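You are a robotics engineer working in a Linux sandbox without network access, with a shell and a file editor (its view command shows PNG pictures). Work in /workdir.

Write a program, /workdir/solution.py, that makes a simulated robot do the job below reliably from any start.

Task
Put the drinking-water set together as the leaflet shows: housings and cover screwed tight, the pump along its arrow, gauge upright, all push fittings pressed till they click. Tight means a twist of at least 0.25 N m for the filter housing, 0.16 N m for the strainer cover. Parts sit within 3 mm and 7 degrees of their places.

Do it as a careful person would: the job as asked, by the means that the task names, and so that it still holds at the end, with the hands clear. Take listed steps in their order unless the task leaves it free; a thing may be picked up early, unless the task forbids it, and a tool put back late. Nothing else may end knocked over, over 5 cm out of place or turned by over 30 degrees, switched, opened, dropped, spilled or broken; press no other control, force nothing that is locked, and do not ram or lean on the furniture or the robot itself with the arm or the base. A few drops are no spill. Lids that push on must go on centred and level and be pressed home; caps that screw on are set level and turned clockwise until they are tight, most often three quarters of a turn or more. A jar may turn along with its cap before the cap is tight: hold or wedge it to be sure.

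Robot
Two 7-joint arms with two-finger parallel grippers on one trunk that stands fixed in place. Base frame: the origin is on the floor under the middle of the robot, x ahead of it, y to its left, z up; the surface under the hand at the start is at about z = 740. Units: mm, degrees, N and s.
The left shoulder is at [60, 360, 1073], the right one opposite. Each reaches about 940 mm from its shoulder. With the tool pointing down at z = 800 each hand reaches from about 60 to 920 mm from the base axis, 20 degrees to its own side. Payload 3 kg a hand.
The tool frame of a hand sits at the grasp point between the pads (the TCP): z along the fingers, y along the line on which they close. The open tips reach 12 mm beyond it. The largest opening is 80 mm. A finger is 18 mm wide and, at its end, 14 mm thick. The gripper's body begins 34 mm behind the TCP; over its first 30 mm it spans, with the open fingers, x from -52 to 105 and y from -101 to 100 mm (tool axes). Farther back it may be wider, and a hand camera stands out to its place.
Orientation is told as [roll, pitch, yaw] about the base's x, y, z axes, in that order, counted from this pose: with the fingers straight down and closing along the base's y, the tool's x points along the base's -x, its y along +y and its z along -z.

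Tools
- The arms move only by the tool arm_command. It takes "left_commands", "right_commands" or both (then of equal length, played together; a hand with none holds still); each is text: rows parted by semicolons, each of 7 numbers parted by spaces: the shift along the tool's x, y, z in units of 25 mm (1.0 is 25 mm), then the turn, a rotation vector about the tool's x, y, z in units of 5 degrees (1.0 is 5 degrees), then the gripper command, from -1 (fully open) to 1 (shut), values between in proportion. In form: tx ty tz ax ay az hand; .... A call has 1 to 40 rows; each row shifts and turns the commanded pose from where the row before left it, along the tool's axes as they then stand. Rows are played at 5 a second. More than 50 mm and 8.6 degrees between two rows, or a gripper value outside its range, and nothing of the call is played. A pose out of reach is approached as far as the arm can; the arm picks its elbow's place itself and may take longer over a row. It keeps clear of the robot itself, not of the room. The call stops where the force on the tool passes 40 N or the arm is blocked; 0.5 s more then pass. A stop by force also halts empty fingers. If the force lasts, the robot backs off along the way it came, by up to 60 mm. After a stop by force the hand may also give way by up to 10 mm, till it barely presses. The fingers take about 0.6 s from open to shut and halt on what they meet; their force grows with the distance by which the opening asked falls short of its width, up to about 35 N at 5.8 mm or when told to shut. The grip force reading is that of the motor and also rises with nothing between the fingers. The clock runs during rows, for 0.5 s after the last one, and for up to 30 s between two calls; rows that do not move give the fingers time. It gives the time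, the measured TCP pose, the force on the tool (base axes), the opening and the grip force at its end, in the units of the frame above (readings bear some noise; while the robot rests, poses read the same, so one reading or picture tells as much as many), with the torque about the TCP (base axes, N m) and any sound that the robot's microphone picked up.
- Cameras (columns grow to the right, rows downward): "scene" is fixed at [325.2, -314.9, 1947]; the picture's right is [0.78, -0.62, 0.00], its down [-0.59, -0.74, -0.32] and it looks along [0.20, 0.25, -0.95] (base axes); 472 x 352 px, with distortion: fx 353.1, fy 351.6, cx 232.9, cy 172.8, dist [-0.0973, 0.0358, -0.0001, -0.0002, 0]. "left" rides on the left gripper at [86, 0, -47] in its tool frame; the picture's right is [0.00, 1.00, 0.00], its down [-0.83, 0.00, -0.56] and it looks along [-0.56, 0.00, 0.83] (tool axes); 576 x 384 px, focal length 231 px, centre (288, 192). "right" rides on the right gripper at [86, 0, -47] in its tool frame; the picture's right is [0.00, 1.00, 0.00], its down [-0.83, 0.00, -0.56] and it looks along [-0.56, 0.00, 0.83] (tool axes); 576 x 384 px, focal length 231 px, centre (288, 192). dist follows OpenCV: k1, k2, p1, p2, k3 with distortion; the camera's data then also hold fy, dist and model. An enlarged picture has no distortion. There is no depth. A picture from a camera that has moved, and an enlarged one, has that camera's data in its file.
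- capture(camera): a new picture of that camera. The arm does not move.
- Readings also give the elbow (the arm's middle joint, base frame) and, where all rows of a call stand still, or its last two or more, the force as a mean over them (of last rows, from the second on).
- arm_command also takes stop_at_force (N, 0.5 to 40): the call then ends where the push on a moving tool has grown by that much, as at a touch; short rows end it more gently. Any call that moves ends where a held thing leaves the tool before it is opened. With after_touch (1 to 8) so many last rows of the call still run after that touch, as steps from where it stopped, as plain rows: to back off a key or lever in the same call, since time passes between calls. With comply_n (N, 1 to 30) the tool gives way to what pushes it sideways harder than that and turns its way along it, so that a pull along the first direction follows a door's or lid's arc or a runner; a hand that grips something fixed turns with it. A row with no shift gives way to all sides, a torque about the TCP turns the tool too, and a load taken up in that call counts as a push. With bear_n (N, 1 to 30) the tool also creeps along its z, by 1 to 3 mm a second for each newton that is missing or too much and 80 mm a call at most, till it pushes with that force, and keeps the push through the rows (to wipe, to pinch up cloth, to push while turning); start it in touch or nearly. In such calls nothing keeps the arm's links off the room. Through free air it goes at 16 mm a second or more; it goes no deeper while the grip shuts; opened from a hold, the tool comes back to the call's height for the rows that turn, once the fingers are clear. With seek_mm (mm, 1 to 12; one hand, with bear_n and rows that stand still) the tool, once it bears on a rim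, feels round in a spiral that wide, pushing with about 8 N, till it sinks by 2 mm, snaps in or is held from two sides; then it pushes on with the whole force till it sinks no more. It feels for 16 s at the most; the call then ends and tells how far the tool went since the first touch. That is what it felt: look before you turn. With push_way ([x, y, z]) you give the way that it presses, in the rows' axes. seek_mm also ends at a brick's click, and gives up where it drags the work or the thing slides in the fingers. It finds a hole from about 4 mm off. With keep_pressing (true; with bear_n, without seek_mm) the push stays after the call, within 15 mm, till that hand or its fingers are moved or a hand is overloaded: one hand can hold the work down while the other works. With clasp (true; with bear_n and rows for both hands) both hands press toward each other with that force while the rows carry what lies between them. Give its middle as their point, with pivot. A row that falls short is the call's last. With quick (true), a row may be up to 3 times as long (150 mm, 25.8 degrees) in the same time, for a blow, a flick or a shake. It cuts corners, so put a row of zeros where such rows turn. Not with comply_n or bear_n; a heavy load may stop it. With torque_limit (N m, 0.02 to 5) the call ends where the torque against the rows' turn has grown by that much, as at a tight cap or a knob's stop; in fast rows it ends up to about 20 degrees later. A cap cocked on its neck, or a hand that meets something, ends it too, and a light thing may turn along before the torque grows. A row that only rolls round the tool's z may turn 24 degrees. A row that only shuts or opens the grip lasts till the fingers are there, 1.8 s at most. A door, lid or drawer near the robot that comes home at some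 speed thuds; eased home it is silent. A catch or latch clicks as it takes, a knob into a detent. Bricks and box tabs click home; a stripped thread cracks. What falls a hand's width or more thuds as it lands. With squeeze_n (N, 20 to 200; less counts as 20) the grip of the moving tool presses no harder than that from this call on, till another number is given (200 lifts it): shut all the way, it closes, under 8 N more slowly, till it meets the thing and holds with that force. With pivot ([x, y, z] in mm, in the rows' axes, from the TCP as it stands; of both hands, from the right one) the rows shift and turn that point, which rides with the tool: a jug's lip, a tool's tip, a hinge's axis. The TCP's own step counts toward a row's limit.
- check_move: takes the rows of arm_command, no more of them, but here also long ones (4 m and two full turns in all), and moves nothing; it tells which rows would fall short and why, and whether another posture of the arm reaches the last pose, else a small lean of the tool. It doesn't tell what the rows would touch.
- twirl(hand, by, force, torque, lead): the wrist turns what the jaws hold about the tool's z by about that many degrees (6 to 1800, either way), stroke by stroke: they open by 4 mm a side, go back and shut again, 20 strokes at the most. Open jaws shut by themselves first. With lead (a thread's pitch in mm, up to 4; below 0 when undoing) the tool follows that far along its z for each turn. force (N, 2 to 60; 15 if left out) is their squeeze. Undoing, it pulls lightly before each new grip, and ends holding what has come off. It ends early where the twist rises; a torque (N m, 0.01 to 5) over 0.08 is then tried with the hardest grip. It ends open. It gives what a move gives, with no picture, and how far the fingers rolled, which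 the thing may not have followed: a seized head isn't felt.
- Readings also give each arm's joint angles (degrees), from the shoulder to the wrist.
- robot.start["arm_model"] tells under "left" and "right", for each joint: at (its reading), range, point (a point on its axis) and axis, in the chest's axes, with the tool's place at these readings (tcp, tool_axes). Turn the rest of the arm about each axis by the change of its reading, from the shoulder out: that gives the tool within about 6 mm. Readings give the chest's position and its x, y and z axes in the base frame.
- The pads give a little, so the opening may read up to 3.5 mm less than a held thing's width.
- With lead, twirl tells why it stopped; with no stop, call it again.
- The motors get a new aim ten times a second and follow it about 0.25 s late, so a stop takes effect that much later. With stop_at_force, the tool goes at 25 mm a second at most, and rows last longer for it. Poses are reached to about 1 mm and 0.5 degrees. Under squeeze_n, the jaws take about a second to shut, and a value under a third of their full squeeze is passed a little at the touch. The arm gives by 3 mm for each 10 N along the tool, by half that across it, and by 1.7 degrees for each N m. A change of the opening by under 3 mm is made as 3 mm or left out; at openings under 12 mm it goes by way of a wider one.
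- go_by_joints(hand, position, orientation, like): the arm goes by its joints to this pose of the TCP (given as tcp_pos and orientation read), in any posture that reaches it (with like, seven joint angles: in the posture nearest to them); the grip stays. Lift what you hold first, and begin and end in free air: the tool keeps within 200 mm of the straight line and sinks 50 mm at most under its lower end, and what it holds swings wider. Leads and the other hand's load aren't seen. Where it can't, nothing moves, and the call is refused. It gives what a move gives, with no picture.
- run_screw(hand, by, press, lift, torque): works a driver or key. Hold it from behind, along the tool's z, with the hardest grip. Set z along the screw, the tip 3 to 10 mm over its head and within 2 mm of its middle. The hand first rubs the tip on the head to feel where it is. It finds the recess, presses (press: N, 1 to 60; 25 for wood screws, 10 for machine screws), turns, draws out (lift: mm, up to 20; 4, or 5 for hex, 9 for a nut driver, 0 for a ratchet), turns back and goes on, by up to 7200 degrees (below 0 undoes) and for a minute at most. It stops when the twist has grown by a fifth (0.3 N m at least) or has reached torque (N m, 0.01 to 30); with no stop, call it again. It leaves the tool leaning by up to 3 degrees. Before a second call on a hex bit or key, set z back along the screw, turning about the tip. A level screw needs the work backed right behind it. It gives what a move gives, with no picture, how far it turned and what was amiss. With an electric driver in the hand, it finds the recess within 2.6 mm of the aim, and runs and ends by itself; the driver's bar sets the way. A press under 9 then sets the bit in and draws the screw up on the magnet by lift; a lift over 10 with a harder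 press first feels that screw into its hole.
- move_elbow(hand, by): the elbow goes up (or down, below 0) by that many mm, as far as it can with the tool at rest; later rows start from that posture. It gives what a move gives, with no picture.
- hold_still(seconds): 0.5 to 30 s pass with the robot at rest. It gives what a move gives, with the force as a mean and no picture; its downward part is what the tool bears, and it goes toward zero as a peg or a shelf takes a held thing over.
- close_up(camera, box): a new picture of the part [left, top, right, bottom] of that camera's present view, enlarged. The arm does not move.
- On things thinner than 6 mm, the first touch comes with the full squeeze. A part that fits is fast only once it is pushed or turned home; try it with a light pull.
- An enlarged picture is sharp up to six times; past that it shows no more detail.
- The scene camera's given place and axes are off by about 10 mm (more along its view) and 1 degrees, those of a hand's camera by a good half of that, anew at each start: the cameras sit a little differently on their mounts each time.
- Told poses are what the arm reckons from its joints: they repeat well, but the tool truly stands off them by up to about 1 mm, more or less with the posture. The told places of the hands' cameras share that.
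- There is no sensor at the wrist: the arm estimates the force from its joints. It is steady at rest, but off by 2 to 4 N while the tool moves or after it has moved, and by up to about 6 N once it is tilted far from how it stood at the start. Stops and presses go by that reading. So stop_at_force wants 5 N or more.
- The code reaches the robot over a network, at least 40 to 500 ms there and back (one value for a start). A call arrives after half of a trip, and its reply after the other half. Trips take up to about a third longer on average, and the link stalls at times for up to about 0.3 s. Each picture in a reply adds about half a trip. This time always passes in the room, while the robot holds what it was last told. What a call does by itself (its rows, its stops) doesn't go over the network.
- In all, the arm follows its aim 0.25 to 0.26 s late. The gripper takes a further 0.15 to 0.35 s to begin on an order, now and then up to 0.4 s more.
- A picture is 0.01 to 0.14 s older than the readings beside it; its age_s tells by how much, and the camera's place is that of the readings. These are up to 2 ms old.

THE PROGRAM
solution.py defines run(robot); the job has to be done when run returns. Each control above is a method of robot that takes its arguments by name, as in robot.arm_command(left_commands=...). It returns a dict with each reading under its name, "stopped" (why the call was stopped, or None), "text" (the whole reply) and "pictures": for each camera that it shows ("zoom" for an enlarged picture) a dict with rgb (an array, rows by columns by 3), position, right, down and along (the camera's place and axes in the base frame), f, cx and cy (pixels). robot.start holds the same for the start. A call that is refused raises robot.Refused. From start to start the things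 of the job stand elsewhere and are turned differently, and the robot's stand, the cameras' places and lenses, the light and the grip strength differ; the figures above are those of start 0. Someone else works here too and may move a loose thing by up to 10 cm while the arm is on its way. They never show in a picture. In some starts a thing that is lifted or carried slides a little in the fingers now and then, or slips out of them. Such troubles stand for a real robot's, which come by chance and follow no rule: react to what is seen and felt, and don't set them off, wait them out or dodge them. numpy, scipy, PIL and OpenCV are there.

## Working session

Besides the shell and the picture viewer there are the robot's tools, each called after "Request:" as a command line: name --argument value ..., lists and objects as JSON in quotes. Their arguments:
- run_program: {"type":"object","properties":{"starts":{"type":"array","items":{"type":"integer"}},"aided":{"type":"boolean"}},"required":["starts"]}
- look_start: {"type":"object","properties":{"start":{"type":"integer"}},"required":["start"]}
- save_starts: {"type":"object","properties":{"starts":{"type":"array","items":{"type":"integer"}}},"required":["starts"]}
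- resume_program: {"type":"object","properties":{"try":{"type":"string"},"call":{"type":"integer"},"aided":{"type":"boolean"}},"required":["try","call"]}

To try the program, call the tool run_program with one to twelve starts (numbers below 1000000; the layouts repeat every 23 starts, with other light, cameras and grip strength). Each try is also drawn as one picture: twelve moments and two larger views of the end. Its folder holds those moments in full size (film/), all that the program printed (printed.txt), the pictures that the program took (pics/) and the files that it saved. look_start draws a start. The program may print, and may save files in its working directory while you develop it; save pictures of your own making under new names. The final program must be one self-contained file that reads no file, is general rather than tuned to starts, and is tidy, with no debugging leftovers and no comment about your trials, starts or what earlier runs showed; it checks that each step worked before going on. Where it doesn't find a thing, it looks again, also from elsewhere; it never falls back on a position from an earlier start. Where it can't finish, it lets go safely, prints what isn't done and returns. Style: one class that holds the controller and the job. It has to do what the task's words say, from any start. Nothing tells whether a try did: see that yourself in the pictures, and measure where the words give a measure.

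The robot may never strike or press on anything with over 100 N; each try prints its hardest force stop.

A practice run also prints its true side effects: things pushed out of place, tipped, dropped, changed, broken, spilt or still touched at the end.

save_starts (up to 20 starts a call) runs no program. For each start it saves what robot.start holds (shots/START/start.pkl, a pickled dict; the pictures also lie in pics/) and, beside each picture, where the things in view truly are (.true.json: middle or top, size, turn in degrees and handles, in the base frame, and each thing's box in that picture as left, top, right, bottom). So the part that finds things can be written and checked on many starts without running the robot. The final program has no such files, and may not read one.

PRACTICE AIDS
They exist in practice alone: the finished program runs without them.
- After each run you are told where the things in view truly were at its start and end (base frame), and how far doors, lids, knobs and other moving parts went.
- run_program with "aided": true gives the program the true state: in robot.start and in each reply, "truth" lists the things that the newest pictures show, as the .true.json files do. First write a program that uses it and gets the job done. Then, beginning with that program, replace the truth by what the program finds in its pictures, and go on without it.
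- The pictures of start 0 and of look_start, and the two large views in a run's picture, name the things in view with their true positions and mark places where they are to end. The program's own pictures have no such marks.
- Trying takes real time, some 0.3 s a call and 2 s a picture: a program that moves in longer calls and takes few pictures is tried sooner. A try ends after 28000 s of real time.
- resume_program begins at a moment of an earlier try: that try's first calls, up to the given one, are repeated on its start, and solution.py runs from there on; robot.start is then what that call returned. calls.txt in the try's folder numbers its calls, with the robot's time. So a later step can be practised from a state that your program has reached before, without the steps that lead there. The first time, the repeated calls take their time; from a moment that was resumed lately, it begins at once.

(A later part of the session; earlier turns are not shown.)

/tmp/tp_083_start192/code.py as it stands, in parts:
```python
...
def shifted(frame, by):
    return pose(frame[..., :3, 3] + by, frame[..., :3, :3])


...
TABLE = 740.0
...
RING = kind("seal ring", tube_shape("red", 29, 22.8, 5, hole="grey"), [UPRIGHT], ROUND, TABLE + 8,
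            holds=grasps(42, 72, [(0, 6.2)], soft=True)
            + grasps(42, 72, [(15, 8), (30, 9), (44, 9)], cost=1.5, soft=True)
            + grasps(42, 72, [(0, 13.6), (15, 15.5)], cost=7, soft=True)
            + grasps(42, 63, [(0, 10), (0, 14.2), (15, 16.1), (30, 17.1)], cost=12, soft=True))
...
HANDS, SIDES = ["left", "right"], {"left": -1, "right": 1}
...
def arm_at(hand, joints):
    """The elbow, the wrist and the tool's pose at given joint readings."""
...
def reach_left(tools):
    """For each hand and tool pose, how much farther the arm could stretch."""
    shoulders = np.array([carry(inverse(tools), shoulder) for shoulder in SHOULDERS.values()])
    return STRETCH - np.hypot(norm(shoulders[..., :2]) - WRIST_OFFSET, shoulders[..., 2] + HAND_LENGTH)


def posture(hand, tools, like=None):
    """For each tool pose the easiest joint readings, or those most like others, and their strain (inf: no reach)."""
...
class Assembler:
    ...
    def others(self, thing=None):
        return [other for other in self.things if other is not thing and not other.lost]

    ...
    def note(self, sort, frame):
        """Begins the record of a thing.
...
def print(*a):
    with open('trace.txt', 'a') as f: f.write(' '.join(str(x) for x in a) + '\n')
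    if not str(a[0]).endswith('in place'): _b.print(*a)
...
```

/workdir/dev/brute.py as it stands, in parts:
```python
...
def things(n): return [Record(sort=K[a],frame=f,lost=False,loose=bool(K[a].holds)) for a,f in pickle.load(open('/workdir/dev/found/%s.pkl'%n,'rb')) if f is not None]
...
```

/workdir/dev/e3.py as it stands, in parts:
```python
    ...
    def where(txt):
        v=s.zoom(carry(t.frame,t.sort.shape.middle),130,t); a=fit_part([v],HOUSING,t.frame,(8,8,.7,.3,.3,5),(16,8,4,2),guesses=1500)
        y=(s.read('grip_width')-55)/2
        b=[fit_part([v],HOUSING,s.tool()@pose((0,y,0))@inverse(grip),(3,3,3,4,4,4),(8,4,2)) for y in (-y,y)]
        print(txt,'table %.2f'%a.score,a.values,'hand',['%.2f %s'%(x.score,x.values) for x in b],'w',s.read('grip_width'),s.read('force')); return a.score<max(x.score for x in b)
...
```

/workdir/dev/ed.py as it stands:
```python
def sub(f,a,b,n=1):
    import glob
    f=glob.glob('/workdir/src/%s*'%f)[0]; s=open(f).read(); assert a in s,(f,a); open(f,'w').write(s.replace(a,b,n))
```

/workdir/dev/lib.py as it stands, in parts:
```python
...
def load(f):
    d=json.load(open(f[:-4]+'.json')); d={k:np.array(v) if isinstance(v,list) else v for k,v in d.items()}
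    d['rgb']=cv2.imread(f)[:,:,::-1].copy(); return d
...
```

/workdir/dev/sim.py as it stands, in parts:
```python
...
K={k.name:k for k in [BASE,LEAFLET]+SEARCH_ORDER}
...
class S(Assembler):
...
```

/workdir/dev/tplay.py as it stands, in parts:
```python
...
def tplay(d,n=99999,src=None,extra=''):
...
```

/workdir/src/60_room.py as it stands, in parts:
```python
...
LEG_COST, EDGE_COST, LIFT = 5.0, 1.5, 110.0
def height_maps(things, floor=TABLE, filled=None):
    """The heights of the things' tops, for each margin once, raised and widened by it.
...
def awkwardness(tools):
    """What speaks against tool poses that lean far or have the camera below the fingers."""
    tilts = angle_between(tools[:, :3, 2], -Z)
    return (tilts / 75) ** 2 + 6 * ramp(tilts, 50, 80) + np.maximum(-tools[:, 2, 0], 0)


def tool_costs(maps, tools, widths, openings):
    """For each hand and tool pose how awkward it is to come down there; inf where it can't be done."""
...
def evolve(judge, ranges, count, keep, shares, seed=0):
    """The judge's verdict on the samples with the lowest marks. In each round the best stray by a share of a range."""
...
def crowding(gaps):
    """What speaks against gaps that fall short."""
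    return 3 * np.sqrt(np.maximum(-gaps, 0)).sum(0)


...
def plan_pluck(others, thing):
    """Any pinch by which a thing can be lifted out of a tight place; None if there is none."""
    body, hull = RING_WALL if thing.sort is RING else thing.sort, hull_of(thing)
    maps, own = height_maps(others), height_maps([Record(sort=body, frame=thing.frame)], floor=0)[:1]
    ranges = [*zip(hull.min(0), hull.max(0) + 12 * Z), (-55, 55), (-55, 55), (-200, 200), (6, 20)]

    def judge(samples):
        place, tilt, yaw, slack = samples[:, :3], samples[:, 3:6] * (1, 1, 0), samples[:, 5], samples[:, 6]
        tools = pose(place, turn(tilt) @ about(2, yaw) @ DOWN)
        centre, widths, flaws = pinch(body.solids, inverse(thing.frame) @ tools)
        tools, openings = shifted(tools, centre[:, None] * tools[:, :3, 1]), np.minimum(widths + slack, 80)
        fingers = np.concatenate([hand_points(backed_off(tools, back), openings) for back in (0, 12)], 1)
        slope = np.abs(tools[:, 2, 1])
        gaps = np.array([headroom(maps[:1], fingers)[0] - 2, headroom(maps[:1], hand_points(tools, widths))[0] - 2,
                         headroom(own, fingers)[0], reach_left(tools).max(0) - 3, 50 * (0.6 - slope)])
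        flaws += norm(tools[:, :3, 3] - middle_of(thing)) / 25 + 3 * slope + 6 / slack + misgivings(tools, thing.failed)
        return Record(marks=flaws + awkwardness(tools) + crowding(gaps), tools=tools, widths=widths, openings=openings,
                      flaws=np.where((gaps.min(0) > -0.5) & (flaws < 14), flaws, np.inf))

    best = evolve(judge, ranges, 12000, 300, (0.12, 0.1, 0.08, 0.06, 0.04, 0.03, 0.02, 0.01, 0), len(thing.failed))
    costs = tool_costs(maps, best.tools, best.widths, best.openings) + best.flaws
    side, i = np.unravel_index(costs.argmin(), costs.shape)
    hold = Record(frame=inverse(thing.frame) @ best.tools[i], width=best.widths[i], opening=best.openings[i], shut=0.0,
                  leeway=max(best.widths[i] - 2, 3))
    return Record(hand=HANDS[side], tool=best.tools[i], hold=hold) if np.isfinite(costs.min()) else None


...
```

```bash
cd /workdir && grep -v "fit pic" runs/083_start192/replay.txt | grep -v "^ *match" | cut -c1-230 | sed -n 25,140p
```

```text
    strainer cover [868.7 -63.4 760. ] ax[ 37. -93.  -0.] yaw115
> bring t=51 c=32 strainer cover right 30h>0 mode 43 cost 12.7 last False from [868.7 -63.4 760. ] ax[ 37. -93.  -0.] yaw115 to [536.  205.8 760. ] ax[50. 87.  0.] yaw60
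    . arm_command {'squeeze_n': 200} c=43 t=98.4 tcp [871.9 -93.2 772. ] F [-0.2 -0.6  3. ] w 55.4 heard None rolled None STOP None
  < take True [867.9 -64.8 760.7] ax[ 36. -93.  -0.] yaw114 w 55.4
  REFUSED go_by_joints it found no way there; nothing moved
  . arm_command {} c=47 t=102.6 tcp [850.3 -52.  882.8] F [-0.1 -1.7  0.6] w 0.0 heard thud rolled None STOP the held thing left the tool; the commanded pose
the strainer cover has slipped out
> seek t=113 c=51 strainer cover
looking for the strainer cover
  > look_round t=113 c=51 [535.1 204.9 740. ]
  > look_round t=127 c=57 [859.1  -0.6 760. ]
< seek False [849.    2.3 760.1] ax[  -2. -100.    0.] yaw-90
> bring t=139 c=62 strainer cover right 30h>0 mode 43 cost 13.6 last False from [849.    2.3 760.1] ax[  -2. -100.    0.] yaw-90 to [536.  205.8 760. ] ax[50. 87.  0.] yaw60
    . arm_command {'squeeze_n': 200} c=74 t=167.1 tcp [839.4 -25.9 772.5] F [-1.6 -1.5  2.4] w 55.4 heard None rolled None STOP None
  < take True [846.1   1.9 760.6] ax[  -2. -100.    0.] yaw-93 w 55.4
  REFUSED go_by_joints it found no way there; nothing moved
  < lower True off [1.1 1.1 0.9] F [-2.4 -3.2  4.2]
< bring False
> mount t=190 c=88 0 seal ring
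  > bring t=190 c=88 seal ring left 15h>15h mode 11 cost 22.1 last False from [680.  264.5 748.4] ax[  0.   0. 100.] yaw10 to [530. -10. 740.] ax[ -0.  -0. 100.] yaw45
      . arm_command {'squeeze_n': 200} c=101 t=215.0 tcp [679.8 263.5 762.7] F [ 0.7  0.7 -0.5] w 34.2 heard None rolled None STOP None
    < take True [681.1 264.3 747.1] ax[  0.   0. 100.] yaw10 w 34.2
      . arm_command {'stop_at_force': 7} c=110 t=227.9 tcp [528.9 -13.1 754.4] F [ 0.1 -1.   0.6] w 34.2 heard None rolled None STOP the force on the tool changed by as much as was 
    < lower True off [ 0.3 -0.8  0. ] F [ 0.1 -1.   0.6]
  < bring False
  > bring t=231 c=113 seal ring right 0>0 mode 29 cost 8.7 last True from [530. -10. 740.] ax[ -0.  -0. 100.] yaw45 to [ 761.4 -238.4  779.9] ax[  0.   0. 100.] yaw45
      . arm_command {'squeeze_n': 200} c=128 t=252.5 tcp [530.2 -12.7 753.6] F [ 0.2 -0.1 -0.3] w 35.6 heard None rolled None STOP None
    < take True [530.3 -12.7 740. ] ax[ -0.   0. 100.] yaw45 w 35.6
    . go_by_joints {} c=131 t=256.4 tcp [529.8 -11.7 847.9] F [ 0.  -1.1  1.8] w 35.3 heard thud rolled None STOP the held thing left the tool; the commanded pose
the arm was stopped: stopped (right hand): the held thing left the tool; the commanded pose is now the measured one
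  > seek t=258 c=133 seal ring
looking for the seal ring
    > look_round t=258 c=133 [529.7 -11.8 740. ]
  < seek False [527.   -8.5 740. ] ax[  0.   0. 100.] yaw10
  > bring t=265 c=139 seal ring right 0>0 mode 29 cost 7.6 last True from [527.   -8.5 740. ] ax[  0.   0. 100.] yaw10 to [ 761.4 -238.4  779.9] ax[  0.   0. 100.] yaw45
      . arm_command {'stop_at_force': 9} c=148 t=277.6 tcp [527.3  -9.1 757.1] F [-0.6 -1.4  1.4] w 71.6 heard None rolled None STOP the force on the tool changed by as much as was 
      . arm_command {'squeeze_n': 200} c=153 t=281.8 tcp [522.2  -0.9 756.4] F [ 2.6 -2.5  3.6] w 36.7 heard None rolled None STOP the force on the tool passed its limit at 54 N (
    < take True [526.6  -8.7 740. ] ax[ -0.   0. 100.] yaw10 w 35.6
the seal ring has slipped out
  > seek t=290 c=160 seal ring
looking for the seal ring
    > look_round t=290 c=160 [ 761.  -240.3  740. ]
    > look_round t=300 c=166 [502.5  64.  740.2]
  < seek False [507.7  59.3 740. ] ax[ -0.   0. 100.] yaw17
  > bring t=307 c=170 seal ring right 0>0 mode 29 cost 7.6 last True from [507.7  59.3 740. ] ax[ -0.   0. 100.] yaw17 to [ 761.4 -238.4  779.9] ax[  0.   0. 100.] yaw45
      . arm_command {'squeeze_n': 200} c=183 t=323.2 tcp [508.   59.6 754.1] F [-0.8 -1.6  1.5] w 36.4 heard None rolled None STOP None
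    < take True [507.6  59.3 740. ] ax[ -0.   0. 100.] yaw17 w 36.4
      < lower True off [-0.3 -0.7 -3.8] F [-0.7 -0.9  0.7]
    < slip_on off [ 0.5  0.2 -3.2] w 55.8
  < bring True
    > tuck t=341 c=197 
      hanging 0.46 high at -25
    < tuck True
  < fasten True [-0.6  1.3  0.1]
< mount True
seal ring: in place
> mount t=341 c=198 1 seal ring
  > bring t=341 c=198 seal ring left 30h>30h mode 5 cost 5.0 last True from [768.7 279.1 748.2] ax[  0.   0. 100.] yaw4 to [761.7 -62.4 779.7] ax[  0.   0. 100.] yaw-30
    < take False [769.  279.  746.6] ax[  0.   0. 100.] yaw4 w 72.0
  < bring False
  > bring t=349 c=202 seal ring left 15h>15h mode 3 cost 5.0 last True from [857.7 293.7 747.9] ax[  0.   0. 100.] yaw0 to [761.7 -62.4 779.7] ax[  0.   0. 100.] yaw-30
    < take False [858.2 293.2 746.6] ax[  0.   0. 100.] yaw0 w 72.0
  < bring False
  > bring t=354 c=206 seal ring left 15h>15h mode 11 cost 9.4 last True from [769.  279.  746.6] ax[  0.   0. 100.] yaw4 to [761.7 -62.4 779.7] ax[  0.   0. 100.] yaw-30
      . arm_command {'squeeze_n': 200} c=216 t=364.4 tcp [768.7 278.8 761.5] F [ 0.  -1.7  0.4] w 35.6 heard None rolled None STOP None
    < take True [769.1 278.7 746.2] ax[  0.   0. 100.] yaw4 w 35.6
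    > replan_held t=370 c=221 grip off [-5.3 -0.5 -0.5] [-0.2  3.3  0.2]
    < replan_held True
        . arm_command {'stop_at_force': 7} c=227 t=376.3 tcp [757.  -59.2 810.9] F [-1.3 -1.5  1.4] w 35.3 heard None rolled None STOP the held thing left the tool; the commanded pose
      < lower True off [-0.6  0.2 -2.5] F [-1.3 -2.7  1.1]
    < slip_on off [ 0.9 -0.1 -0.6] w 50.0
  < bring True
    > tuck t=385 c=233 
      hanging 0.66 high at -30
      . arm_command {'stop_at_force': 9} c=243 t=400.1 tcp [760.6 -60.9 800.4] F [ 0.3 -0.9  0.5] w 46.8 heard None rolled None STOP the force on the tool changed by as much as was 
      . arm_command {'bear_n': 16} c=244 t=403.3 tcp [762.6 -62.3 780.8] F [-1.7 -4.6 15.4] w 46.4 heard None rolled None STOP None
      hanging 0.48 high at 63
    < tuck True
  < fasten True [ 0.2  1.  -1.5]
< mount True
seal ring: in place
> mount t=407 c=248 2 seal ring
  > bring t=407 c=248 seal ring left 30h>30h mode 19 cost 16.7 last True from [858.2 293.2 746.6] ax[  0.   0. 100.] yaw0 to [ 761.6 -150.4  779.8] ax[  0.   0. 100.] yaw-15
      . arm_command {'squeeze_n': 200} c=262 t=426.9 tcp [857.2 293.7 763.3] F [-0.1 -1.6 -0.7] w 35.6 heard None rolled None STOP None
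    < take True [857.8 293.2 746.1] ax[  0.   0. 100.] yaw0 w 35.6
    . go_by_joints {} c=265 t=430.3 tcp [854.6 152.5 853.8] F [ -3.8 -28.1  -3. ] w 35.3 heard thud rolled None STOP the held thing left the tool; the commanded pose
the arm was stopped: stopped (left hand): the held thing left the tool; the commanded pose is now the measured one
  > seek t=432 c=267 seal ring
looking for the seal ring
    > look_round t=432 c=267 [855.5 156.5 740. ]
  < seek False [845. 230. 740.] ax[ -0.  -0. 100.] yaw14
  > bring t=440 c=273 seal ring left 30h>30h mode 19 cost 15.1 last True from [845. 230. 740.] ax[ -0.  -0. 100.] yaw14 to [ 761.6 -150.4  779.8] ax[  0.   0. 100.] yaw-15
      . arm_command {'squeeze_n': 200} c=285 t=455.6 tcp [845.9 231.2 757. ] F [-0.2  0.2  3.6] w 36.4 heard None rolled None STOP None
    < take True [845.2 230.7 740. ] ax[ -0.   0. 100.] yaw14 w 36.0
    REFUSED go_by_joints it found no way there; nothing moved
    . arm_command {} c=289 t=463.0 tcp [829.2  83.9 859.1] F [ 0.  -1.7  2.1] w 35.6 heard None rolled None STOP the held thing left the tool; the commanded pose
the seal ring has slipped out
  > seek t=473 c=295 seal ring
looking for the seal ring
    > look_round t=473 c=295 [ 761.1 -150.5  740. ]
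    > look_round t=488 c=303 [917.3  72.4 740. ]
  < seek False [914.1  62.8 750.1] ax[-35.  -2.  94.] yaw-174
  > seek t=526 c=325 seal ring
looking for the seal ring
    > look_round t=526 c=325 [914.1  62.8 740. ]
  < seek False [913.9  63.7 750.1] ax[-35.  -3.  94.] yaw-173
stopped: there is no way to fetch the seal ring
not done: seal ring, white cartridge, black cartridge, orange cartridge, filter housing, filter housing, filter housing, strainer mesh, strainer cover, pump, link pipe, link pipe, blue hose tail, green hose tail, gauge
cpu 145 calls 347
```

```bash
cd /workdir && cat dev/slips.py; python3 dev/slips.py 62 2>&1 | tail -40
```

```text
import glob,re,collections,sys
N=collections.Counter(); S=collections.Counter(); per=[]
for f in sorted(glob.glob('/workdir/runs/*/trace.txt')+glob.glob('/workdir/runs/*/replay.txt')):
    r=int(f.split('/')[-2][:3]); t=open(f).read()
    if r<int(sys.argv[1]) or 'DROPPED' in t or 'calibrate' not in t: continue
    cur=None; n=0; sl=[]
    for l in t.split('\n'):
        m=re.search(r'> bring t=\d+ c=\d+ (.*?) (left|right) (\S+) mode (\d+)',l)
        if m: cur=m.group(1); how=m.group(3); mode=int(m.group(4)); held=False
        m=re.search(r"squeeze_n.* t=([\d.]+) tcp \[(.*?)\].* w ([\d.]+)",l)
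        if m: t0=float(m.group(1)); z0=float(m.group(2).split()[2]); w=m.group(3)
        if '< take True' in l:
            if cur=='seal ring': cur+=' '+('low' if (mode%21)<8 else 'high')
            N[cur]+=1; held=True; n+=1
        if cur and held and ('held thing left' in l or 'slipped out' in l):
            m=re.search(r" t=([\d.]+) tcp \[(.*?)\]",l)
            S[cur]+=1; held=False; sl.append('%s#%d(w%s %s)'%(cur.replace('seal ','').replace('filter ','').replace('strainer ',''),n,w,m and '%.1fs %dmm'%(float(m.group(1))-t0,float(m.group(2).split()[2])-z0)))
        if '< lower' in l: held=False
    if sl: print(f.split('/')[-2],n,' '.join(sl))
    per.append(len(sl))
print(collections.Counter(per))
for k in N: print(k,N[k],S[k],'%.1f%%'%(100*S[k]/N[k]))
063_start41 4 white cartridge#4(w34.0 4.2s 93mm)
063_start44 15 white cartridge#5(w33.9 3.4s 96mm)
070_start47 22 ring low#2(w36.2 6.5s 63mm) housing#10(w54.9 6.1s 155mm) cover#13(w39.0 2.7s 112mm) cover#14(w39.8 3.1s 154mm)
070_start67 23 green hose tail#21(w16.6 3.6s 194mm)
070_start68 6 ring low#6(w36.3 4.5s 95mm)
075_start91 22 mesh#13(w22.8 3.3s 75mm)
076_start102 25 cover#14(w39.7 5.1s 99mm) pump#16(w17.0 2.8s 97mm)
076_start105 20 housing#11(w54.3 3.2s 135mm)
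076_start106 23 ring high#3(w33.7 None) white cartridge#5(w33.9 2.5s 95mm) mesh#13(w22.9 2.8s 75mm)
076_start107 25 housing#1(w57.4 3.3s 72mm) ring high#5(w35.9 None)
076_start109 20 cover#11(w38.4 5.0s 133mm)
076_start111 24 ring high#2(w27.4 None) mesh#13(w22.4 2.8s 94mm) gauge#24(w37.0 7.9s 94mm)
078_start119 21 housing#7(w54.6 2.9s 114mm)
078_start133 19 housing#8(w55.3 3.8s 116mm)
078_start137 22 cover#2(w38.6 8.5s 114mm) mesh#15(w22.3 4.5s 39mm) mesh#16(w22.0 5.3s 19mm)
079_start127 19 ring high#4(w36.0 13.8s 45mm)
080_start175 20 cover#12(w38.9 3.3s 114mm)
080_start176 22 pump#14(w73.8 2.5s 22mm)
083_start184 10 housing#7(w54.6 4.5s 214mm) housing#10(w55.4 4.4s 235mm)
083_start189 21 housing#9(w54.2 3.1s 96mm)
083_start190 25 ring high#4(w35.8 None) black cartridge#7(w33.9 2.8s 94mm) housing#13(w55.0 3.0s 141mm) cover#17(w39.0 3.2s 175mm)
083_start192 9 cover#1(w55.4 4.2s 110mm) ring high#4(w35.6 3.9s 94mm) ring high#5(w36.7 None) ring high#7(w35.6 11.9s 49mm) ring high#8(w35.6 3.4s 90mm) ring high#9(w36.4 7.4s 102mm)
083_start193 21 housing#9(w54.6 8.2s 66mm)
083_start194 25 white cartridge#4(w33.8 4.7s 96mm) cover#15(w38.2 5.4s 76mm)
083_start195 22 blue hose tail#18(w16.6 3.1s 174mm)
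Counter({0: 47, 1: 15, 2: 4, 3: 3, 4: 2, 6: 1})
blue hose tail 104 1 1.0%
strainer mesh 72 5 6.9%
seal ring high 79 10 12.7%
seal ring low 147 2 1.4%
pump 71 2 2.8%
white cartridge 69 4 5.8%
filter housing 271 10 3.7%
black cartridge 68 1 1.5%
orange cartridge 65 0 0.0%
strainer cover 91 9 9.9%
link pipe 138 0 0.0%
green hose tail 69 1 1.4%
gauge 58 1 1.7%
```

View /workdir/runs/083_start192/film.png

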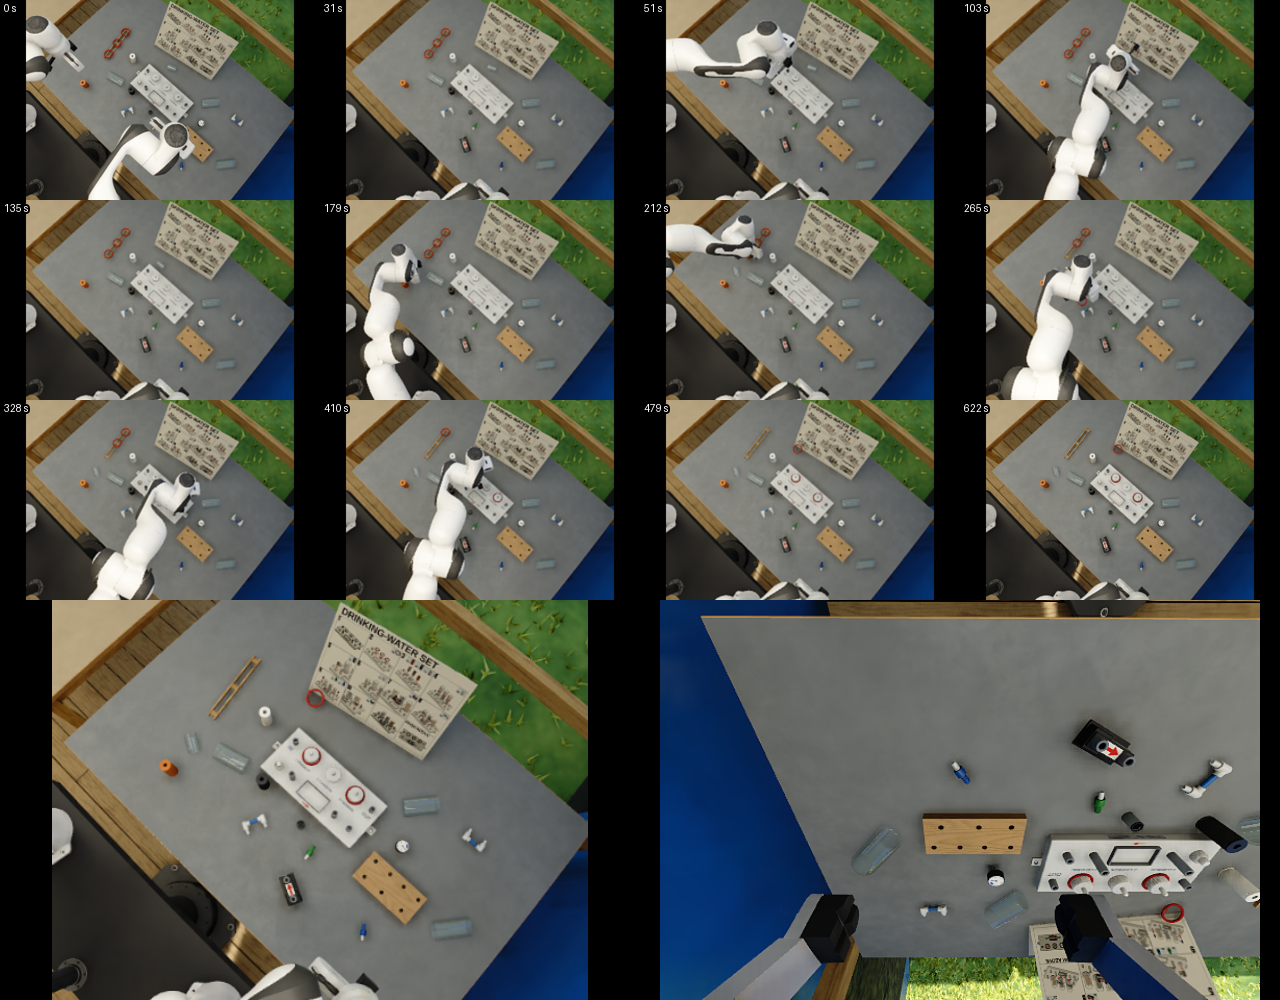

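```bash
cd /workdir && for f in runs/08[03]_start*/replay.txt runs/07[689]*/trace.txt runs/080*/trace.txt; do s=$(echo $f | sed 's/.*start\([0-9]*\).*/\1/'); echo "L$((s%23)) $s: $(grep '> bring.*seal ring' $f | sed 's/.*seal ring \([a-z]*\) \([^ ]*\) mode \([0-9]*\) cost \([0-9.]*\) last \(.\).*/\2:\3\5/' | tr '\n' ' ')"; done | sort -V; cat dev/sim.py | head -80
```

```text
L0 115: 15h>15h:11T 0>0:1T 44h>44h:7T 
L0 184: 15h>15h:3T 0>0:0T 44h>44h:7T 
L1 116: 30h>30h:5T 0>0:0T 15h>15h:3T 
L1 185: 30h>30h:5T 0>0:0T 15h>15h:11T 
L2 117: 15h>15h:3T 0>0:0T 0>0:0T 
L2 186: 15h>15h:11T 0>0:8T 15h>15h:11T 
L3 118: 15h>15h:32T 15h>15h:11T 30h>30h:19T 
L3 187: 
L4 119: 15h>15h:3T 0>0:0T 0>0:1T 
L4 188: 15h>15h:3T 0>0:1T 0>0:1T 
L5 120: 0>0:1T 0>0:1T 0>0:1T 
L5 189: 15h>15h:11T 0>0:8T 0>0:8T 
L6 98: 30h>30h:5T 0>0:0T 0>0:1T 
L6 121: 15h>15h:3T 0>0:1T 15h>15h:3T 0>0:1T 
L6 167: 15h>15h:11T 15h>15h:11T 15h>15h:11T 
L6 190: 30h>30h:5T 0>0:8T 0>0:8T 0>0:1T 
L7 122: 15h>15h:11T 0>0:8T 0>0:8T 
L7 191: 15h>15h:3T 0>0:1T 0>0:0T 
L8 100: 15h>15h:11F 0>0:29T 15h>15h:3T 30h>30h:5T 
L8 169: 0>0:8F 0>0:29T 30h>30h:5T 30h>30h:19T 
L8 192: 15h>15h:11F 0>0:29T 0>0:29T 0>0:29T 30h>30h:5T 15h>15h:3T 15h>15h:11T 30h>30h:19T 30h>30h:19T 
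L9 101: 15h>15h:3T 0>0:0T 0>0:0T 
L9 124: 15h>15h:3T 0>0:1T 0>0:1T 
L9 193: 15h>15h:3T 0>0:0T 0>0:1T 
L10 102: 15h>15h:32T 0>0:8T 15l>15l:10T 
L10 171: 15h>15h:32T 15h>15h:11T 15l>15l:10T 
L10 194: 0>0:21T 0>0:1T 44h>44h:28T 
L11 80: 30h>30h:5T 0>0:1T 15h>15h:11T 15h>15h:11T 
L11 172: 30h>30h:5T 0>0:1T 15h>15h:3T 
L11 195: 15h>15h:32T 0>0:8T 15h>15h:11T 
L12 127: 15h>15h:3T 0>0:0T 15h>15h:11T 
L13 105: 15h>15h:3T 15h>15h:11T 15h>15h:11T 
L13 174: 15h>15h:3T 0>0:0T 30h>30h:5T 
L14 106: 15h>15h:3T 0>0:0T 15h>15h:11T 15h>15h:11T 
L14 175: 15h>15h:3T 0>0:0T 0>0:0T 
L15 107: 15h>15h:11T 0>0:8T 0>0:9T 9hr>15h:11T 
L15 176: 15h>15h:3T 0>0:0T 0>0:0T 
L16 177: 15h>15h:3T 0>0:0T 15h>15h:3T 
L17 109: 15h>15h:24T 15h>15h:32T 0>0:0T 44h>44h:7T 
L17 178: 15h>15h:24T 0>0:0T 30h>30h:5T 
L18 133: 15h>15h:3T 0>0:0T 15h>15h:11T 
L19 111: 0>0:30T 15h>15h:32T 30h>30h:5T 0>0:8F 0>0:29T 
L19 134: 0>0:21T 15h>15h:24T 44h>44h:7T 
L20 135: 0>0:0T 0>0:0T 15h>15h:11T 
L21 136: 15h>15h:11T 0>0:8T 15h>15h:11T 
L22 137: 30h>30h:26T 15h>15h:3T 30h>30h:5T 15h>15h:24T 15h>15h:32T 
L22 160: 15h>15h:32T 15h>15h:3T 44h>44h:7T 
L22 183: 30h>30h:26T 30h>30h:5T 30h>30h:19T 
import sys; sys.path.insert(0,'/workdir/dev')
from lib import *
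K={k.name:k for k in [BASE,LEAFLET]+SEARCH_ORDER}
def desc(t): return '%d%s%s'%(round(angle_between(t[:3,2],-Z)),'' if abs(t[2,0])<.05 else 'h' if t[2,0]>0 else 'l','r' if abs(t[2,1])>.1 else '')
def nm(s): return s.name[:2]+s.name.split()[-1][:2]
class S(Assembler):
    out=''
    def bring(s,l):
        sk=angle_between((l.tool@inverse(l.hold.frame))[:3,2],l.thing.frame[:3,2]); s.out+=' skew%.0f'%sk if sk>2 else ''; s.hand=l.hand; l.thing.frame=l.target
        if l.cost>4.5 or not l.last: s.out+=' %s:%s%s>%s(%.0f)%s'%(nm(l.thing.sort),l.hand[0].upper(),desc(l.tool),desc(l.target@l.hold.frame),l.cost,'.'*int(l.last))
        return l.last
    def shove(s,p):
        s.out+=' PUSH %s %s%s o%d %s(%.0f)'%(nm(p.thing.sort),p.hand[0].upper(),desc(p.tool),p.opening,(p.target-p.thing.frame)[:2,3].round(),p.cost); p.thing.frame=p.target
    def pluck(s,m):
        s.out+=' PLUCK %s(%.0f)'%(nm(m.thing.sort),m.cost); th=m.thing
        th.frame=lay_poses(height_maps(s.others(th)),altered(th.sort,rests=[th.frame[:3,:3]],spins=1))[0]
    def fasten(s,*a): return True
    def seek(s,t): raise RuntimeError("lost")
for n in sys.argv[1:]:
    t0=time.time(); s=S(Record(start={})); F=pickle.load(open('/workdir/dev/found/%s.pkl'%n,'rb'))
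    for name,f in F: s.note(K[name],f)
    s.plates={h:dict(F)['base plate'] for h in SIDES}; s.floor=TABLE; s.clear_the_back(); s.out+=' ||'
    for st in STEPS:
        try: s.mount(st)
        except RuntimeError:
            th=[x for x in s.things if x.sort is st.sort and x.loose][0]; s.out+=' FAIL %s%s'%(nm(th.sort),th.frame is not None and th.frame[:2,3].round()); th.loose=False; th.frame=s.goal_of(st,st.seat)
    print(n,'%.0fs'%(time.time()-t0),s.out,flush=True)
```

```bash
cd /workdir && cat > /tmp/st192.py <<'E'
import sys,pickle; sys.path.insert(0,'/workdir/dev')
from tplay import *
g=tplay('083_start192',348,'/workdir/src')
pickle.dump(g['_state'](g['S']),open('/workdir/dev/states/192end.pkl','wb'))
E
time python3 /tmp/st192.py | tail -3; cat dev/lib.py; cat dev/mc.py; ls /tmp/tp_083_start192 | head -80 | tr '\n' ' '
```

```text
stopped: there is no way to fetch the seal ring
not done: seal ring, white cartridge, black cartridge, orange cartridge, filter housing, filter housing, filter housing, strainer mesh, strainer cover, pump, link pipe, link pipe, blue hose tail, green hose tail, gauge
cpu 160 calls 347
import glob,json,os,sys,time,pickle
_src=''.join(open(f).read() for f in sorted(glob.glob('/workdir/src/*.py')))
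open('/tmp/_built.py','w').write(_src)
exec(compile(_src,'/tmp/_built.py','exec'))
np.set_printoptions(precision=2,suppress=True,linewidth=200)
def load(f):
    d=json.load(open(f[:-4]+'.json')); d={k:np.array(v) if isinstance(v,list) else v for k,v in d.items()}
    d['rgb']=cv2.imread(f)[:,:,::-1].copy(); return d
def overlay(view,items,scale=1,gain=1.0):
    im=cv2.resize(np.clip(view.rgb[:,:,::-1]*gain,0,255).astype('u1'),None,fx=scale,fy=scale,interpolation=cv2.INTER_CUBIC)
    for m,fr in items:
        e=seen_edges(view,m,fr)
        for s in e.spots: cv2.circle(im,tuple((((s+.5)*scale-.5)*8).round().astype(int).tolist()),6,(0,255,255),-1,cv2.LINE_AA,3)
    return im
def mont(ims,cols,out='/tmp/m.png',scale=1.0):
    ims=[cv2.imread(i) if isinstance(i,str) else i for i in ims]
    h,w=ims[0].shape[:2]
    ims=[cv2.resize(i,(int(w*scale),int(h*scale)),interpolation=cv2.INTER_AREA if scale<1 else cv2.INTER_CUBIC) for i in ims]
    while len(ims)%cols: ims.append(ims[0]*0)
    cv2.imwrite(out,np.vstack([np.hstack(ims[i:i+cols]) for i in range(0,len(ims),cols)]))
def fit_dims(views,build,dims,frame,spread,viewspread=(.5,.5,.5,.1,.1,.1),spans=(4,3,2,1.5,1.2,1),sd=1.5,contrast=12,mountspread=None,fixed=()):
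    """dev: fit dimensions, pose, per-view errors"""
    names=[k for k in dims if k not in fixed]; dims=dict(dims); d0=dict(dims); n=len(names)
    groups={}
    gi=[groups.setdefault(tuple(v.told[:3,3].round(-1)),len(groups)) for v in views]
    G=len(groups); x=np.zeros(n+12+6*G)
    sp=np.r_[[sd]*n,np.maximum(spread,1e-3),mountspread or [1e-3]*6,list(viewspread)*G]
    base=[v.camera.copy() for v in views]
    def cam(x,i): return base[i]@nudge(x[n+6:n+12])@nudge(x[n+12+6*gi[i]:n+18+6*gi[i]])
    def fr(x): return shifted(pose(frame[:3,3],turn(x[n+3:n+6])@frame[:3,:3]),x[n:n+3])
    def mk(x): return build(Record(**{**d0,**{k:d0[k]+x[j] for j,k in enumerate(names)}}))
    for span in spans:
        m=mk(x); ms=[]
        for j in range(n):
            y=x.copy(); y[j]+=1e-4; ms.append(mk(y))
        R=[];Pl=[];W=[];F=[]
        for i,v in enumerate(views):
            v.camera=cam(x,i); f=fr(x); e=seen_edges(v,m,f)
            if len(e.points)<4: continue
            J=np.zeros((len(e.points),len(x))); eye=carry(inverse(f),v.camera[:3,3])
            for j in range(n):
                p=outline(ms[j],eye)[0]
                if len(p)==len(e.keep): J[:,j]=((pixels(v,carry(f,p[e.keep]))-e.spots)*e.normals).sum(1)/e.scale*1e4
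            for j in list(range(n,n+12))+list(range(n+12+6*gi[i],n+18+6*gi[i])):
                y=x.copy(); y[j]+=1e-4
                J[:,j]=((pixels(v,carry(fr(y),e.points),cam(y,i))-e.spots)*e.normals).sum(1)/e.scale*1e4
            a,b=find_steps(v,e,span,contrast); R.append(J*sp);Pl.append(a);W.append(b);F.append(np.full(len(a),.5/e.scale))
        R,Pl,W,F=(np.concatenate(q) for q in (R,Pl,W,F)); ch=np.zeros(len(x))
        for w in np.geomspace(span/3,span/6,8):
            w=np.hypot(w,F); l=agreement(Pl,W,R@ch,w[:,None]); s=l/(l.sum(1,keepdims=True)+.25); t=.3/w**2
            M=R.T@(R*(t*s.sum(1))[:,None])+np.eye(len(x)); ch=np.linalg.solve(M,R.T@(t*(s*Pl).sum(1))-x/sp)
        x=x+ch*sp
    for i,v in enumerate(views): v.camera=cam(x,i)
    sdv=np.sqrt(np.diag(np.linalg.inv(M)))*sp
    print(', '.join('%s=%.2f(%.2f)'%(k,d0[k]+x[j],sdv[j]) for j,k in enumerate(names)))
    print('pose',fr(x)[:3,3],turn_of(fr(x)[:3,:3]),'mount',x[n+6:n+12],'view rms',x[n+12:].reshape(-1,6).std(0),'score',l.max(1).mean())
    return mk(x),fr(x)
def dataset(D):
    d=json.load(open(D+'/data.json')); V={}; Zs=[]
    for l in d['log']:
        v=make_view(load(D+'/'+l['file']+'.png'),np.eye(4)); v.hand=l['hand']; v.tool=np.array(l['tool']); v.blockers=[(finger_solids(80,12),v.tool)]; v.log=l
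        if l['kind']=='full': V[l['hand'],l['pose']]=v
        else: Zs.append(v)
    return V,Zs,d['things']
RUNS=sorted(os.path.dirname(r) for r in glob.glob('/workdir/runs/0[01]*_start*/data.json'))
"""mc.py mode seed0 seed1 : random drops (d) or moves (m) of the next part, planned offline from saved states"""
import sys,os; os.environ['OMP_NUM_THREADS']=os.environ['OPENBLAS_NUM_THREADS']='1'
sys.path.insert(0,'/workdir/dev')
args=sys.argv[1:]; sys.argv=sys.argv[:1]
from sim import *
FS=sorted(glob.glob('/workdir/dev/states/*.pkl'))
def case(mode,seed):
    r=np.random.default_rng(seed)
    while True:
        f=FS[r.integers(len(FS))]; st=pickle.load(open(f,'rb'))
        s=S(Record(start={})); s.mounts,s.plates,s.bench,s.floor,s.hand=st['mounts'],st['plates'],st['bench'],TABLE,st['hand']
        for name,fr,lost,loose in st['things']:
            s.note(K[name],fr); s.things[-1].lost,s.things[-1].loose=lost,loose
        n=sum(1 for t in s.things if not t.loose)-4
        if not 0<n<len(STEPS) or os.environ.get("ONLY","") not in STEPS[n].sort.name: continue
        step=STEPS[n]; ths=[t for t in s.things if t.sort is step.sort and t.loose and not t.lost]
        if not ths: continue
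        th=ths[r.integers(len(ths))]
        for t in ths:
            if t is not th: t.loose=False
        maps=height_maps(s.others(th)); mid=carry(th.frame,th.sort.shape.middle)
        for _ in range(30):
            if mode=='d':
                a=r.uniform(0,1)*(r.uniform()<.6); p=(mid*(1-a)+a*s.goal_of(step)[:3,3])[:2]+r.normal(0,50,2)
                rests=[x for x in th.sort.rests if abs(x[2,2])<.9] or th.sort.rests
                if r.uniform()<.2: rests=th.sort.rests
                fr=resting(th.sort.shape,turn(r.uniform(0,360)*Z)@rests[r.integers(len(rests))]@turn(r.uniform(0,360)*Z*(th.sort is GAUGE)),p,TABLE)
            else:
                a=r.uniform(0,6.28); p=mid[:2]+r.uniform(30,100)*np.array([np.cos(a),np.sin(a)])
                fr=resting(th.sort.shape,turn(r.uniform(-25,25)*Z)@th.frame[:3,:3],p,TABLE)
            pts=carry(fr,np.vstack([outline(th.sort.shape,1e4*ax)[0] for ax in (X,Y)]))
            if headroom(maps[:1] if mode=='d' else maps[2:3],pts+2*Z)[0]>0 and shoulder_distance(p)<(900 if mode=='d' else 960):
                th.frame=fr; th.sort=FALLEN_GAUGE if th.sort is GAUGE and fr[2,2]<.95 else th.sort; return s,th,step,os.path.basename(f)
if __name__=='__main__':
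    seeds=range(int(args[1]),int(args[2])) if args[1]!='=' else map(int,args[2:])
    for seed in seeds:
        s,th,step,f=case(args[0],seed); t0=time.time(); m=carry(th.frame,th.sort.shape.middle); ax=th.frame[:3,2]
        try: s.mount(step); ok='ok'
        except RuntimeError: ok='FAIL'
        print(seed,ok,nm(th.sort),m[:2].round(),'rel',(m-s.plates['right'][:3,3])[:2].round(),'r%.0f'%shoulder_distance(m[:2]),'ax',(ax*100).round(),'%.0fs'%(time.time()-t0),s.out,flush=True)
code.py f016_1.jpg f016_2.jpg f016_3.jpg f016_4.jpg f016_5.jpg f016_6.jpg f016_7.jpg f016_8.jpg f021_10.jpg f021_11.jpg f021_12.jpg f021_13.jpg f021_14.jpg f021_15.jpg f021_16.jpg f021_9.jpg f022_17.jpg f022_18.jpg f022_19.jpg f022_20.jpg f022_21.jpg f022_22.jpg f022_23.jpg f022_24.jpg f022_25.jpg f022_26.jpg f022_27.jpg f022_28.jpg f022_29.jpg f022_30.jpg f022_31.jpg f022_32.jpg f023_33.jpg f024_34.jpg f024_35.jpg f024_36.jpg f024_37.jpg f025_38.jpg f026_39.jpg f026_40.jpg f026_41.jpg f026_42.jpg f029_43.jpg f030_44.jpg f030_45.jpg f030_46.jpg f030_47.jpg f031_48.jpg f031_49.jpg f031_50.jpg f031_51.jpg f036_52.jpg f037_53.jpg f037_54.jpg f037_55.jpg f037_56.jpg f037_57.jpg f038_58.jpg f039_59.jpg f040_60.jpg f041_61.jpg f042_62.jpg f042_63.jpg f042_64.jpg f042_65.jpg f043_66.jpg f043_67.jpg f043_68.jpg f043_69.jpg f043_70.jpg f044_71.jpg f045_72.jpg f046_73.jpg f047_74.jpg f047_75.jpg f047_76.jpg f047_77.jpg f050_78.jpg f051_79.jpg 
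real	2m27.580s
user	2m38.624s
sys	0m1.388s
```

```bash
cd /workdir && mv dev/states/192end.pkl dev/192end.pkl && sed -i "s/s.out+=' PLUCK %s(%.0f)'%(nm(m.thing.sort),m.cost)/s.out+=' PLUCK %s'%nm(m.thing.sort)/" dev/sim.py && cat > /tmp/d192.py <<'E'
import sys; sys.path.insert(0,'/workdir/dev'); sys.argv=sys.argv[:1]
from sim import *
import lib
st=pickle.load(open('/workdir/dev/192end.pkl','rb'))
s=S(Record(start={})); s.mounts,s.plates,s.bench,s.floor,s.hand=st['mounts'],st['plates'],st['bench'],TABLE,st['hand']
for name,fr,lost,loose in st['things']:
    s.note(K[name],fr); s.things[-1].lost,s.things[-1].loose=lost,loose
th=[t for t in s.things if t.sort is RING and t.loose][0]
print(th.frame, s.things[1].frame, s.things[0].frame[:3,3])
old=lib.evolve
def ev(*a):
    b=old(*a); print('marks',b.marks[:5],'flaws',np.sort(b.flaws)[:5],np.isfinite(b.flaws).sum()); print(b.tools[0], b.widths[0], b.openings[0], reach_left(b.tools[:3]))
    for h in HANDS:
        for lift in (0,LIFT):
            p=posture(h,shifted(b.tools,lift*Z)); print(h,lift,np.isfinite(p.strain).sum())
    print('tool_costs',np.isfinite(tool_costs(height_maps(s.others(th)),b.tools,b.widths,b.openings)).sum(1))
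    return b
lib.evolve=ev
print(plan_pluck(s.others(th),th))
E
python3 /tmp/d192.py; ls /tmp/tp_083_start192/*.jpg | tail -3; ls runs/083_start192/pics | tail -6
```

```text
[[ -0.93   0.12  -0.35 913.91]
 [ -0.12  -0.99  -0.03  63.75]
 [ -0.35   0.01   0.94 750.05]
 [  0.     0.     0.     1.  ]] [[   0.86   -0.15    0.5   961.61]
 [   0.13    0.99    0.08 -106.7 ]
 [  -0.5    -0.      0.87  740.29]
 [   0.      0.      0.      1.  ]] [ 719.5  -150.38  763.93]
marks [2.65 2.75 2.81 2.84 2.84] flaws [1.93 2.04 2.11 2.11 2.17] 296
[[  0.62   0.05   0.78 903.37]
 [  0.12  -0.99  -0.03  89.48]
 [  0.77   0.12  -0.63 760.44]
 [  0.     0.     0.     1.  ]] 6.126706025975748 24.31277615049676 [[  3.19   3.14   3.55]
 [-67.8  -62.7  -63.43]]
left 0 300
left 110.0 300
right 0 0
right 110.0 0
tool_costs [0 0]
None
/tmp/tp_083_start192/f052_84.jpg
/tmp/tp_083_start192/f052_85.jpg
/tmp/tp_083_start192/f052_86.jpg
380_left.json
380_left.png
382_left.json
382_left.png
384_left.json
384_left.png
```

```bash
cd /workdir && cat > /tmp/e.py <<'E'
import sys; sys.path.insert(0,'/workdir/dev')
from ed import sub
sub('60','''        return Record(marks=flaws + awkwardness(tools) + crowding(gaps), tools=tools, widths=widths, openings=openings,
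                      flaws=np.where((gaps.min(0) > -0.5) & (flaws < 14), flaws, np.inf))

    best = evolve(judge, ranges, 12000, 300, (0.12, 0.1, 0.08, 0.06, 0.04, 0.03, 0.02, 0.01, 0), len(thing.failed))
    costs = tool_costs(maps, best.tools, best.widths, best.openings) + best.flaws
    side, i = np.unravel_index(costs.argmin(), costs.shape)
''','''        good, costs = (gaps.min(0) > -0.5) & (flaws < 14), np.full((len(HANDS), len(tools)), np.inf)
        costs[:, good] = tool_costs(maps, tools[good], widths[good], openings[good]) + flaws[good]
        return Record(marks=flaws + awkwardness(tools) + crowding(gaps) + 5 * np.isinf(costs).all(0),
                      costs=costs, tools=tools, widths=widths, openings=openings)

    best = evolve(judge, ranges, 12000, 300, (0.12, 0.1, 0.08, 0.06, 0.04, 0.03, 0.02, 0.01, 0), len(thing.failed))
    side, i = np.unravel_index(best.costs.argmin(), best.costs.shape)
''')
sub('60','''hold=hold) if np.isfinite(costs.min()) else None''','''hold=hold) if np.isfinite(best.costs.min()) else None''')
E
python3 /tmp/e.py && sed -i "s/,'flaws',np.sort(b.flaws)\[:5\],np.isfinite(b.flaws).sum()//" /tmp/d192.py && time python3 /tmp/d192.py
```

```text
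[[ -0.93   0.12  -0.35 913.91]
 [ -0.12  -0.99  -0.03  63.75]
 [ -0.35   0.01   0.94 750.05]
 [  0.     0.     0.     1.  ]] [[   0.86   -0.15    0.5   961.61]
 [   0.13    0.99    0.08 -106.7 ]
 [  -0.5    -0.      0.87  740.29]
 [   0.      0.      0.      1.  ]] [ 719.5  -150.38  763.93]
marks [7.65 7.75 7.81 7.84 7.84]
[[  0.62   0.05   0.78 903.37]
 [  0.12  -0.99  -0.03  89.48]
 [  0.77   0.12  -0.63 760.44]
 [  0.     0.     0.     1.  ]] 6.126706025975748 24.31277615049676 [[  3.19   3.14   3.55]
 [-67.8  -62.7  -63.43]]
left 0 300
left 110.0 300
right 0 0
right 110.0 0
tool_costs [1 0]
namespace(hand='left', tool=array([[  0.71,   0.26,   0.66, 897.37],
       [  0.34,  -0.94,  -0.  ,  88.97],
       [  0.62,   0.23,  -0.75, 762.81],
       [  0.  ,   0.  ,   0.  ,   1.  ]]), hold=namespace(frame=array([[ -0.91,  -0.21,  -0.35,   7.99],
       [ -0.25,   0.97,   0.07, -26.88],
       [  0.32,   0.15,  -0.93,  16.91],
       [  0.  ,   0.  ,   0.  ,   1.  ]]), width=np.float64(3.9886906438704237), opening=np.float64(21.724515084647628), shut=0.0, leeway=3))
real	0m21.434s
user	0m19.104s
sys	0m1.869s
```

```bash
cd /workdir && cat >> /tmp/d192.py <<'E'
for t in s.others(th): print(t.sort.name,t.loose,t.frame[:3,3].round())
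m=plan_pluck([t for t in s.others(th) if not t.loose],th); print(m)
print(arm_at('left',posture('left',m.tool).joints))
E
python3 /tmp/d192.py | tail -52
```

```text
right 0 0
right 110.0 0
tool_costs [1 0]
namespace(hand='left', tool=array([[  0.71,   0.26,   0.66, 897.37],
       [  0.34,  -0.94,  -0.  ,  88.97],
       [  0.62,   0.23,  -0.75, 762.81],
       [  0.  ,   0.  ,   0.  ,   1.  ]]), hold=namespace(frame=array([[ -0.91,  -0.21,  -0.35,   7.99],
       [ -0.25,   0.97,   0.07, -26.88],
       [  0.32,   0.15,  -0.93,  16.91],
       [  0.  ,   0.  ,   0.  ,   1.  ]]), width=np.float64(3.9886906438704237), opening=np.float64(21.724515084647628), shut=0.0, leeway=3))
base plate False [ 720. -150.  764.]
leaflet False [ 962. -107.  740.]
board False [ 632. -488.  741.]
seal ring False [ 761. -238.  764.]
seal ring False [762. -62. 764.]
rack False [756. 277. 741.]
pump True [ 436. -285.  740.]
black cartridge True [606. -13. 740.]
orange cartridge True [445. 220. 741.]
link pipe True [492. -98. 748.]
link pipe True [ 927. -587.  750.]
blue hose tail True [ 469. -529.  750.]
green hose tail True [ 527. -256.  749.]
gauge True [ 741. -437.  741.]
white cartridge True [758. 124. 740.]
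strainer mesh True [ 591. -179.  740.]
filter housing True [ 700. -729.  768.]
filter housing True [ 832. -366.  767.]
filter housing True [582. 156. 767.]
strainer cover True [536. 206. 760.]
marks [2.67 2.68 2.72 2.75 2.79]
[[  0.65  -0.06   0.75 903.42]
 [  0.06  -0.99  -0.13  89.67]
 [  0.75   0.13  -0.64 760.39]
 [  0.     0.     0.     1.  ]] 7.050585704977508 22.248985315561175 [[  3.11   3.04   3.16]
 [-74.62 -73.43 -62.82]]
left 0 300
left 110.0 300
right 0 0
right 110.0 0
tool_costs [0 0]
namespace(hand='left', tool=array([[  0.64,   0.16,   0.75, 902.76],
       [  0.23,  -0.97,   0.01,  89.79],
       [  0.73,   0.17,  -0.66, 761.49],
       [  0.  ,   0.  ,   0.  ,   1.  ]]), hold=namespace(frame=array([[ -0.88,  -0.09,  -0.47,   3.34],
       [ -0.14,   0.99,   0.08, -27.06],
       [  0.46,   0.13,  -0.88,  13.79],
       [  0.  ,   0.  ,   0.  ,   1.  ]]), width=np.float64(6.550102389777901), opening=np.float64(17.670447129947956), shut=0.0, leeway=np.float64(4.550102389777901)))
namespace(elbow=array([[ 358.51,  243.74, 1009.45]]), wrist=array([[706.51, 151.4 , 852.51]]), tool=array([[[  0.64,   0.16,   0.75, 902.76],
        [  0.23,  -0.97,   0.01,  89.79],
        [  0.73,   0.17,  -0.66, 761.49],
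        [  0.  ,   0.  ,   0.  ,   1.  ]]]))
```

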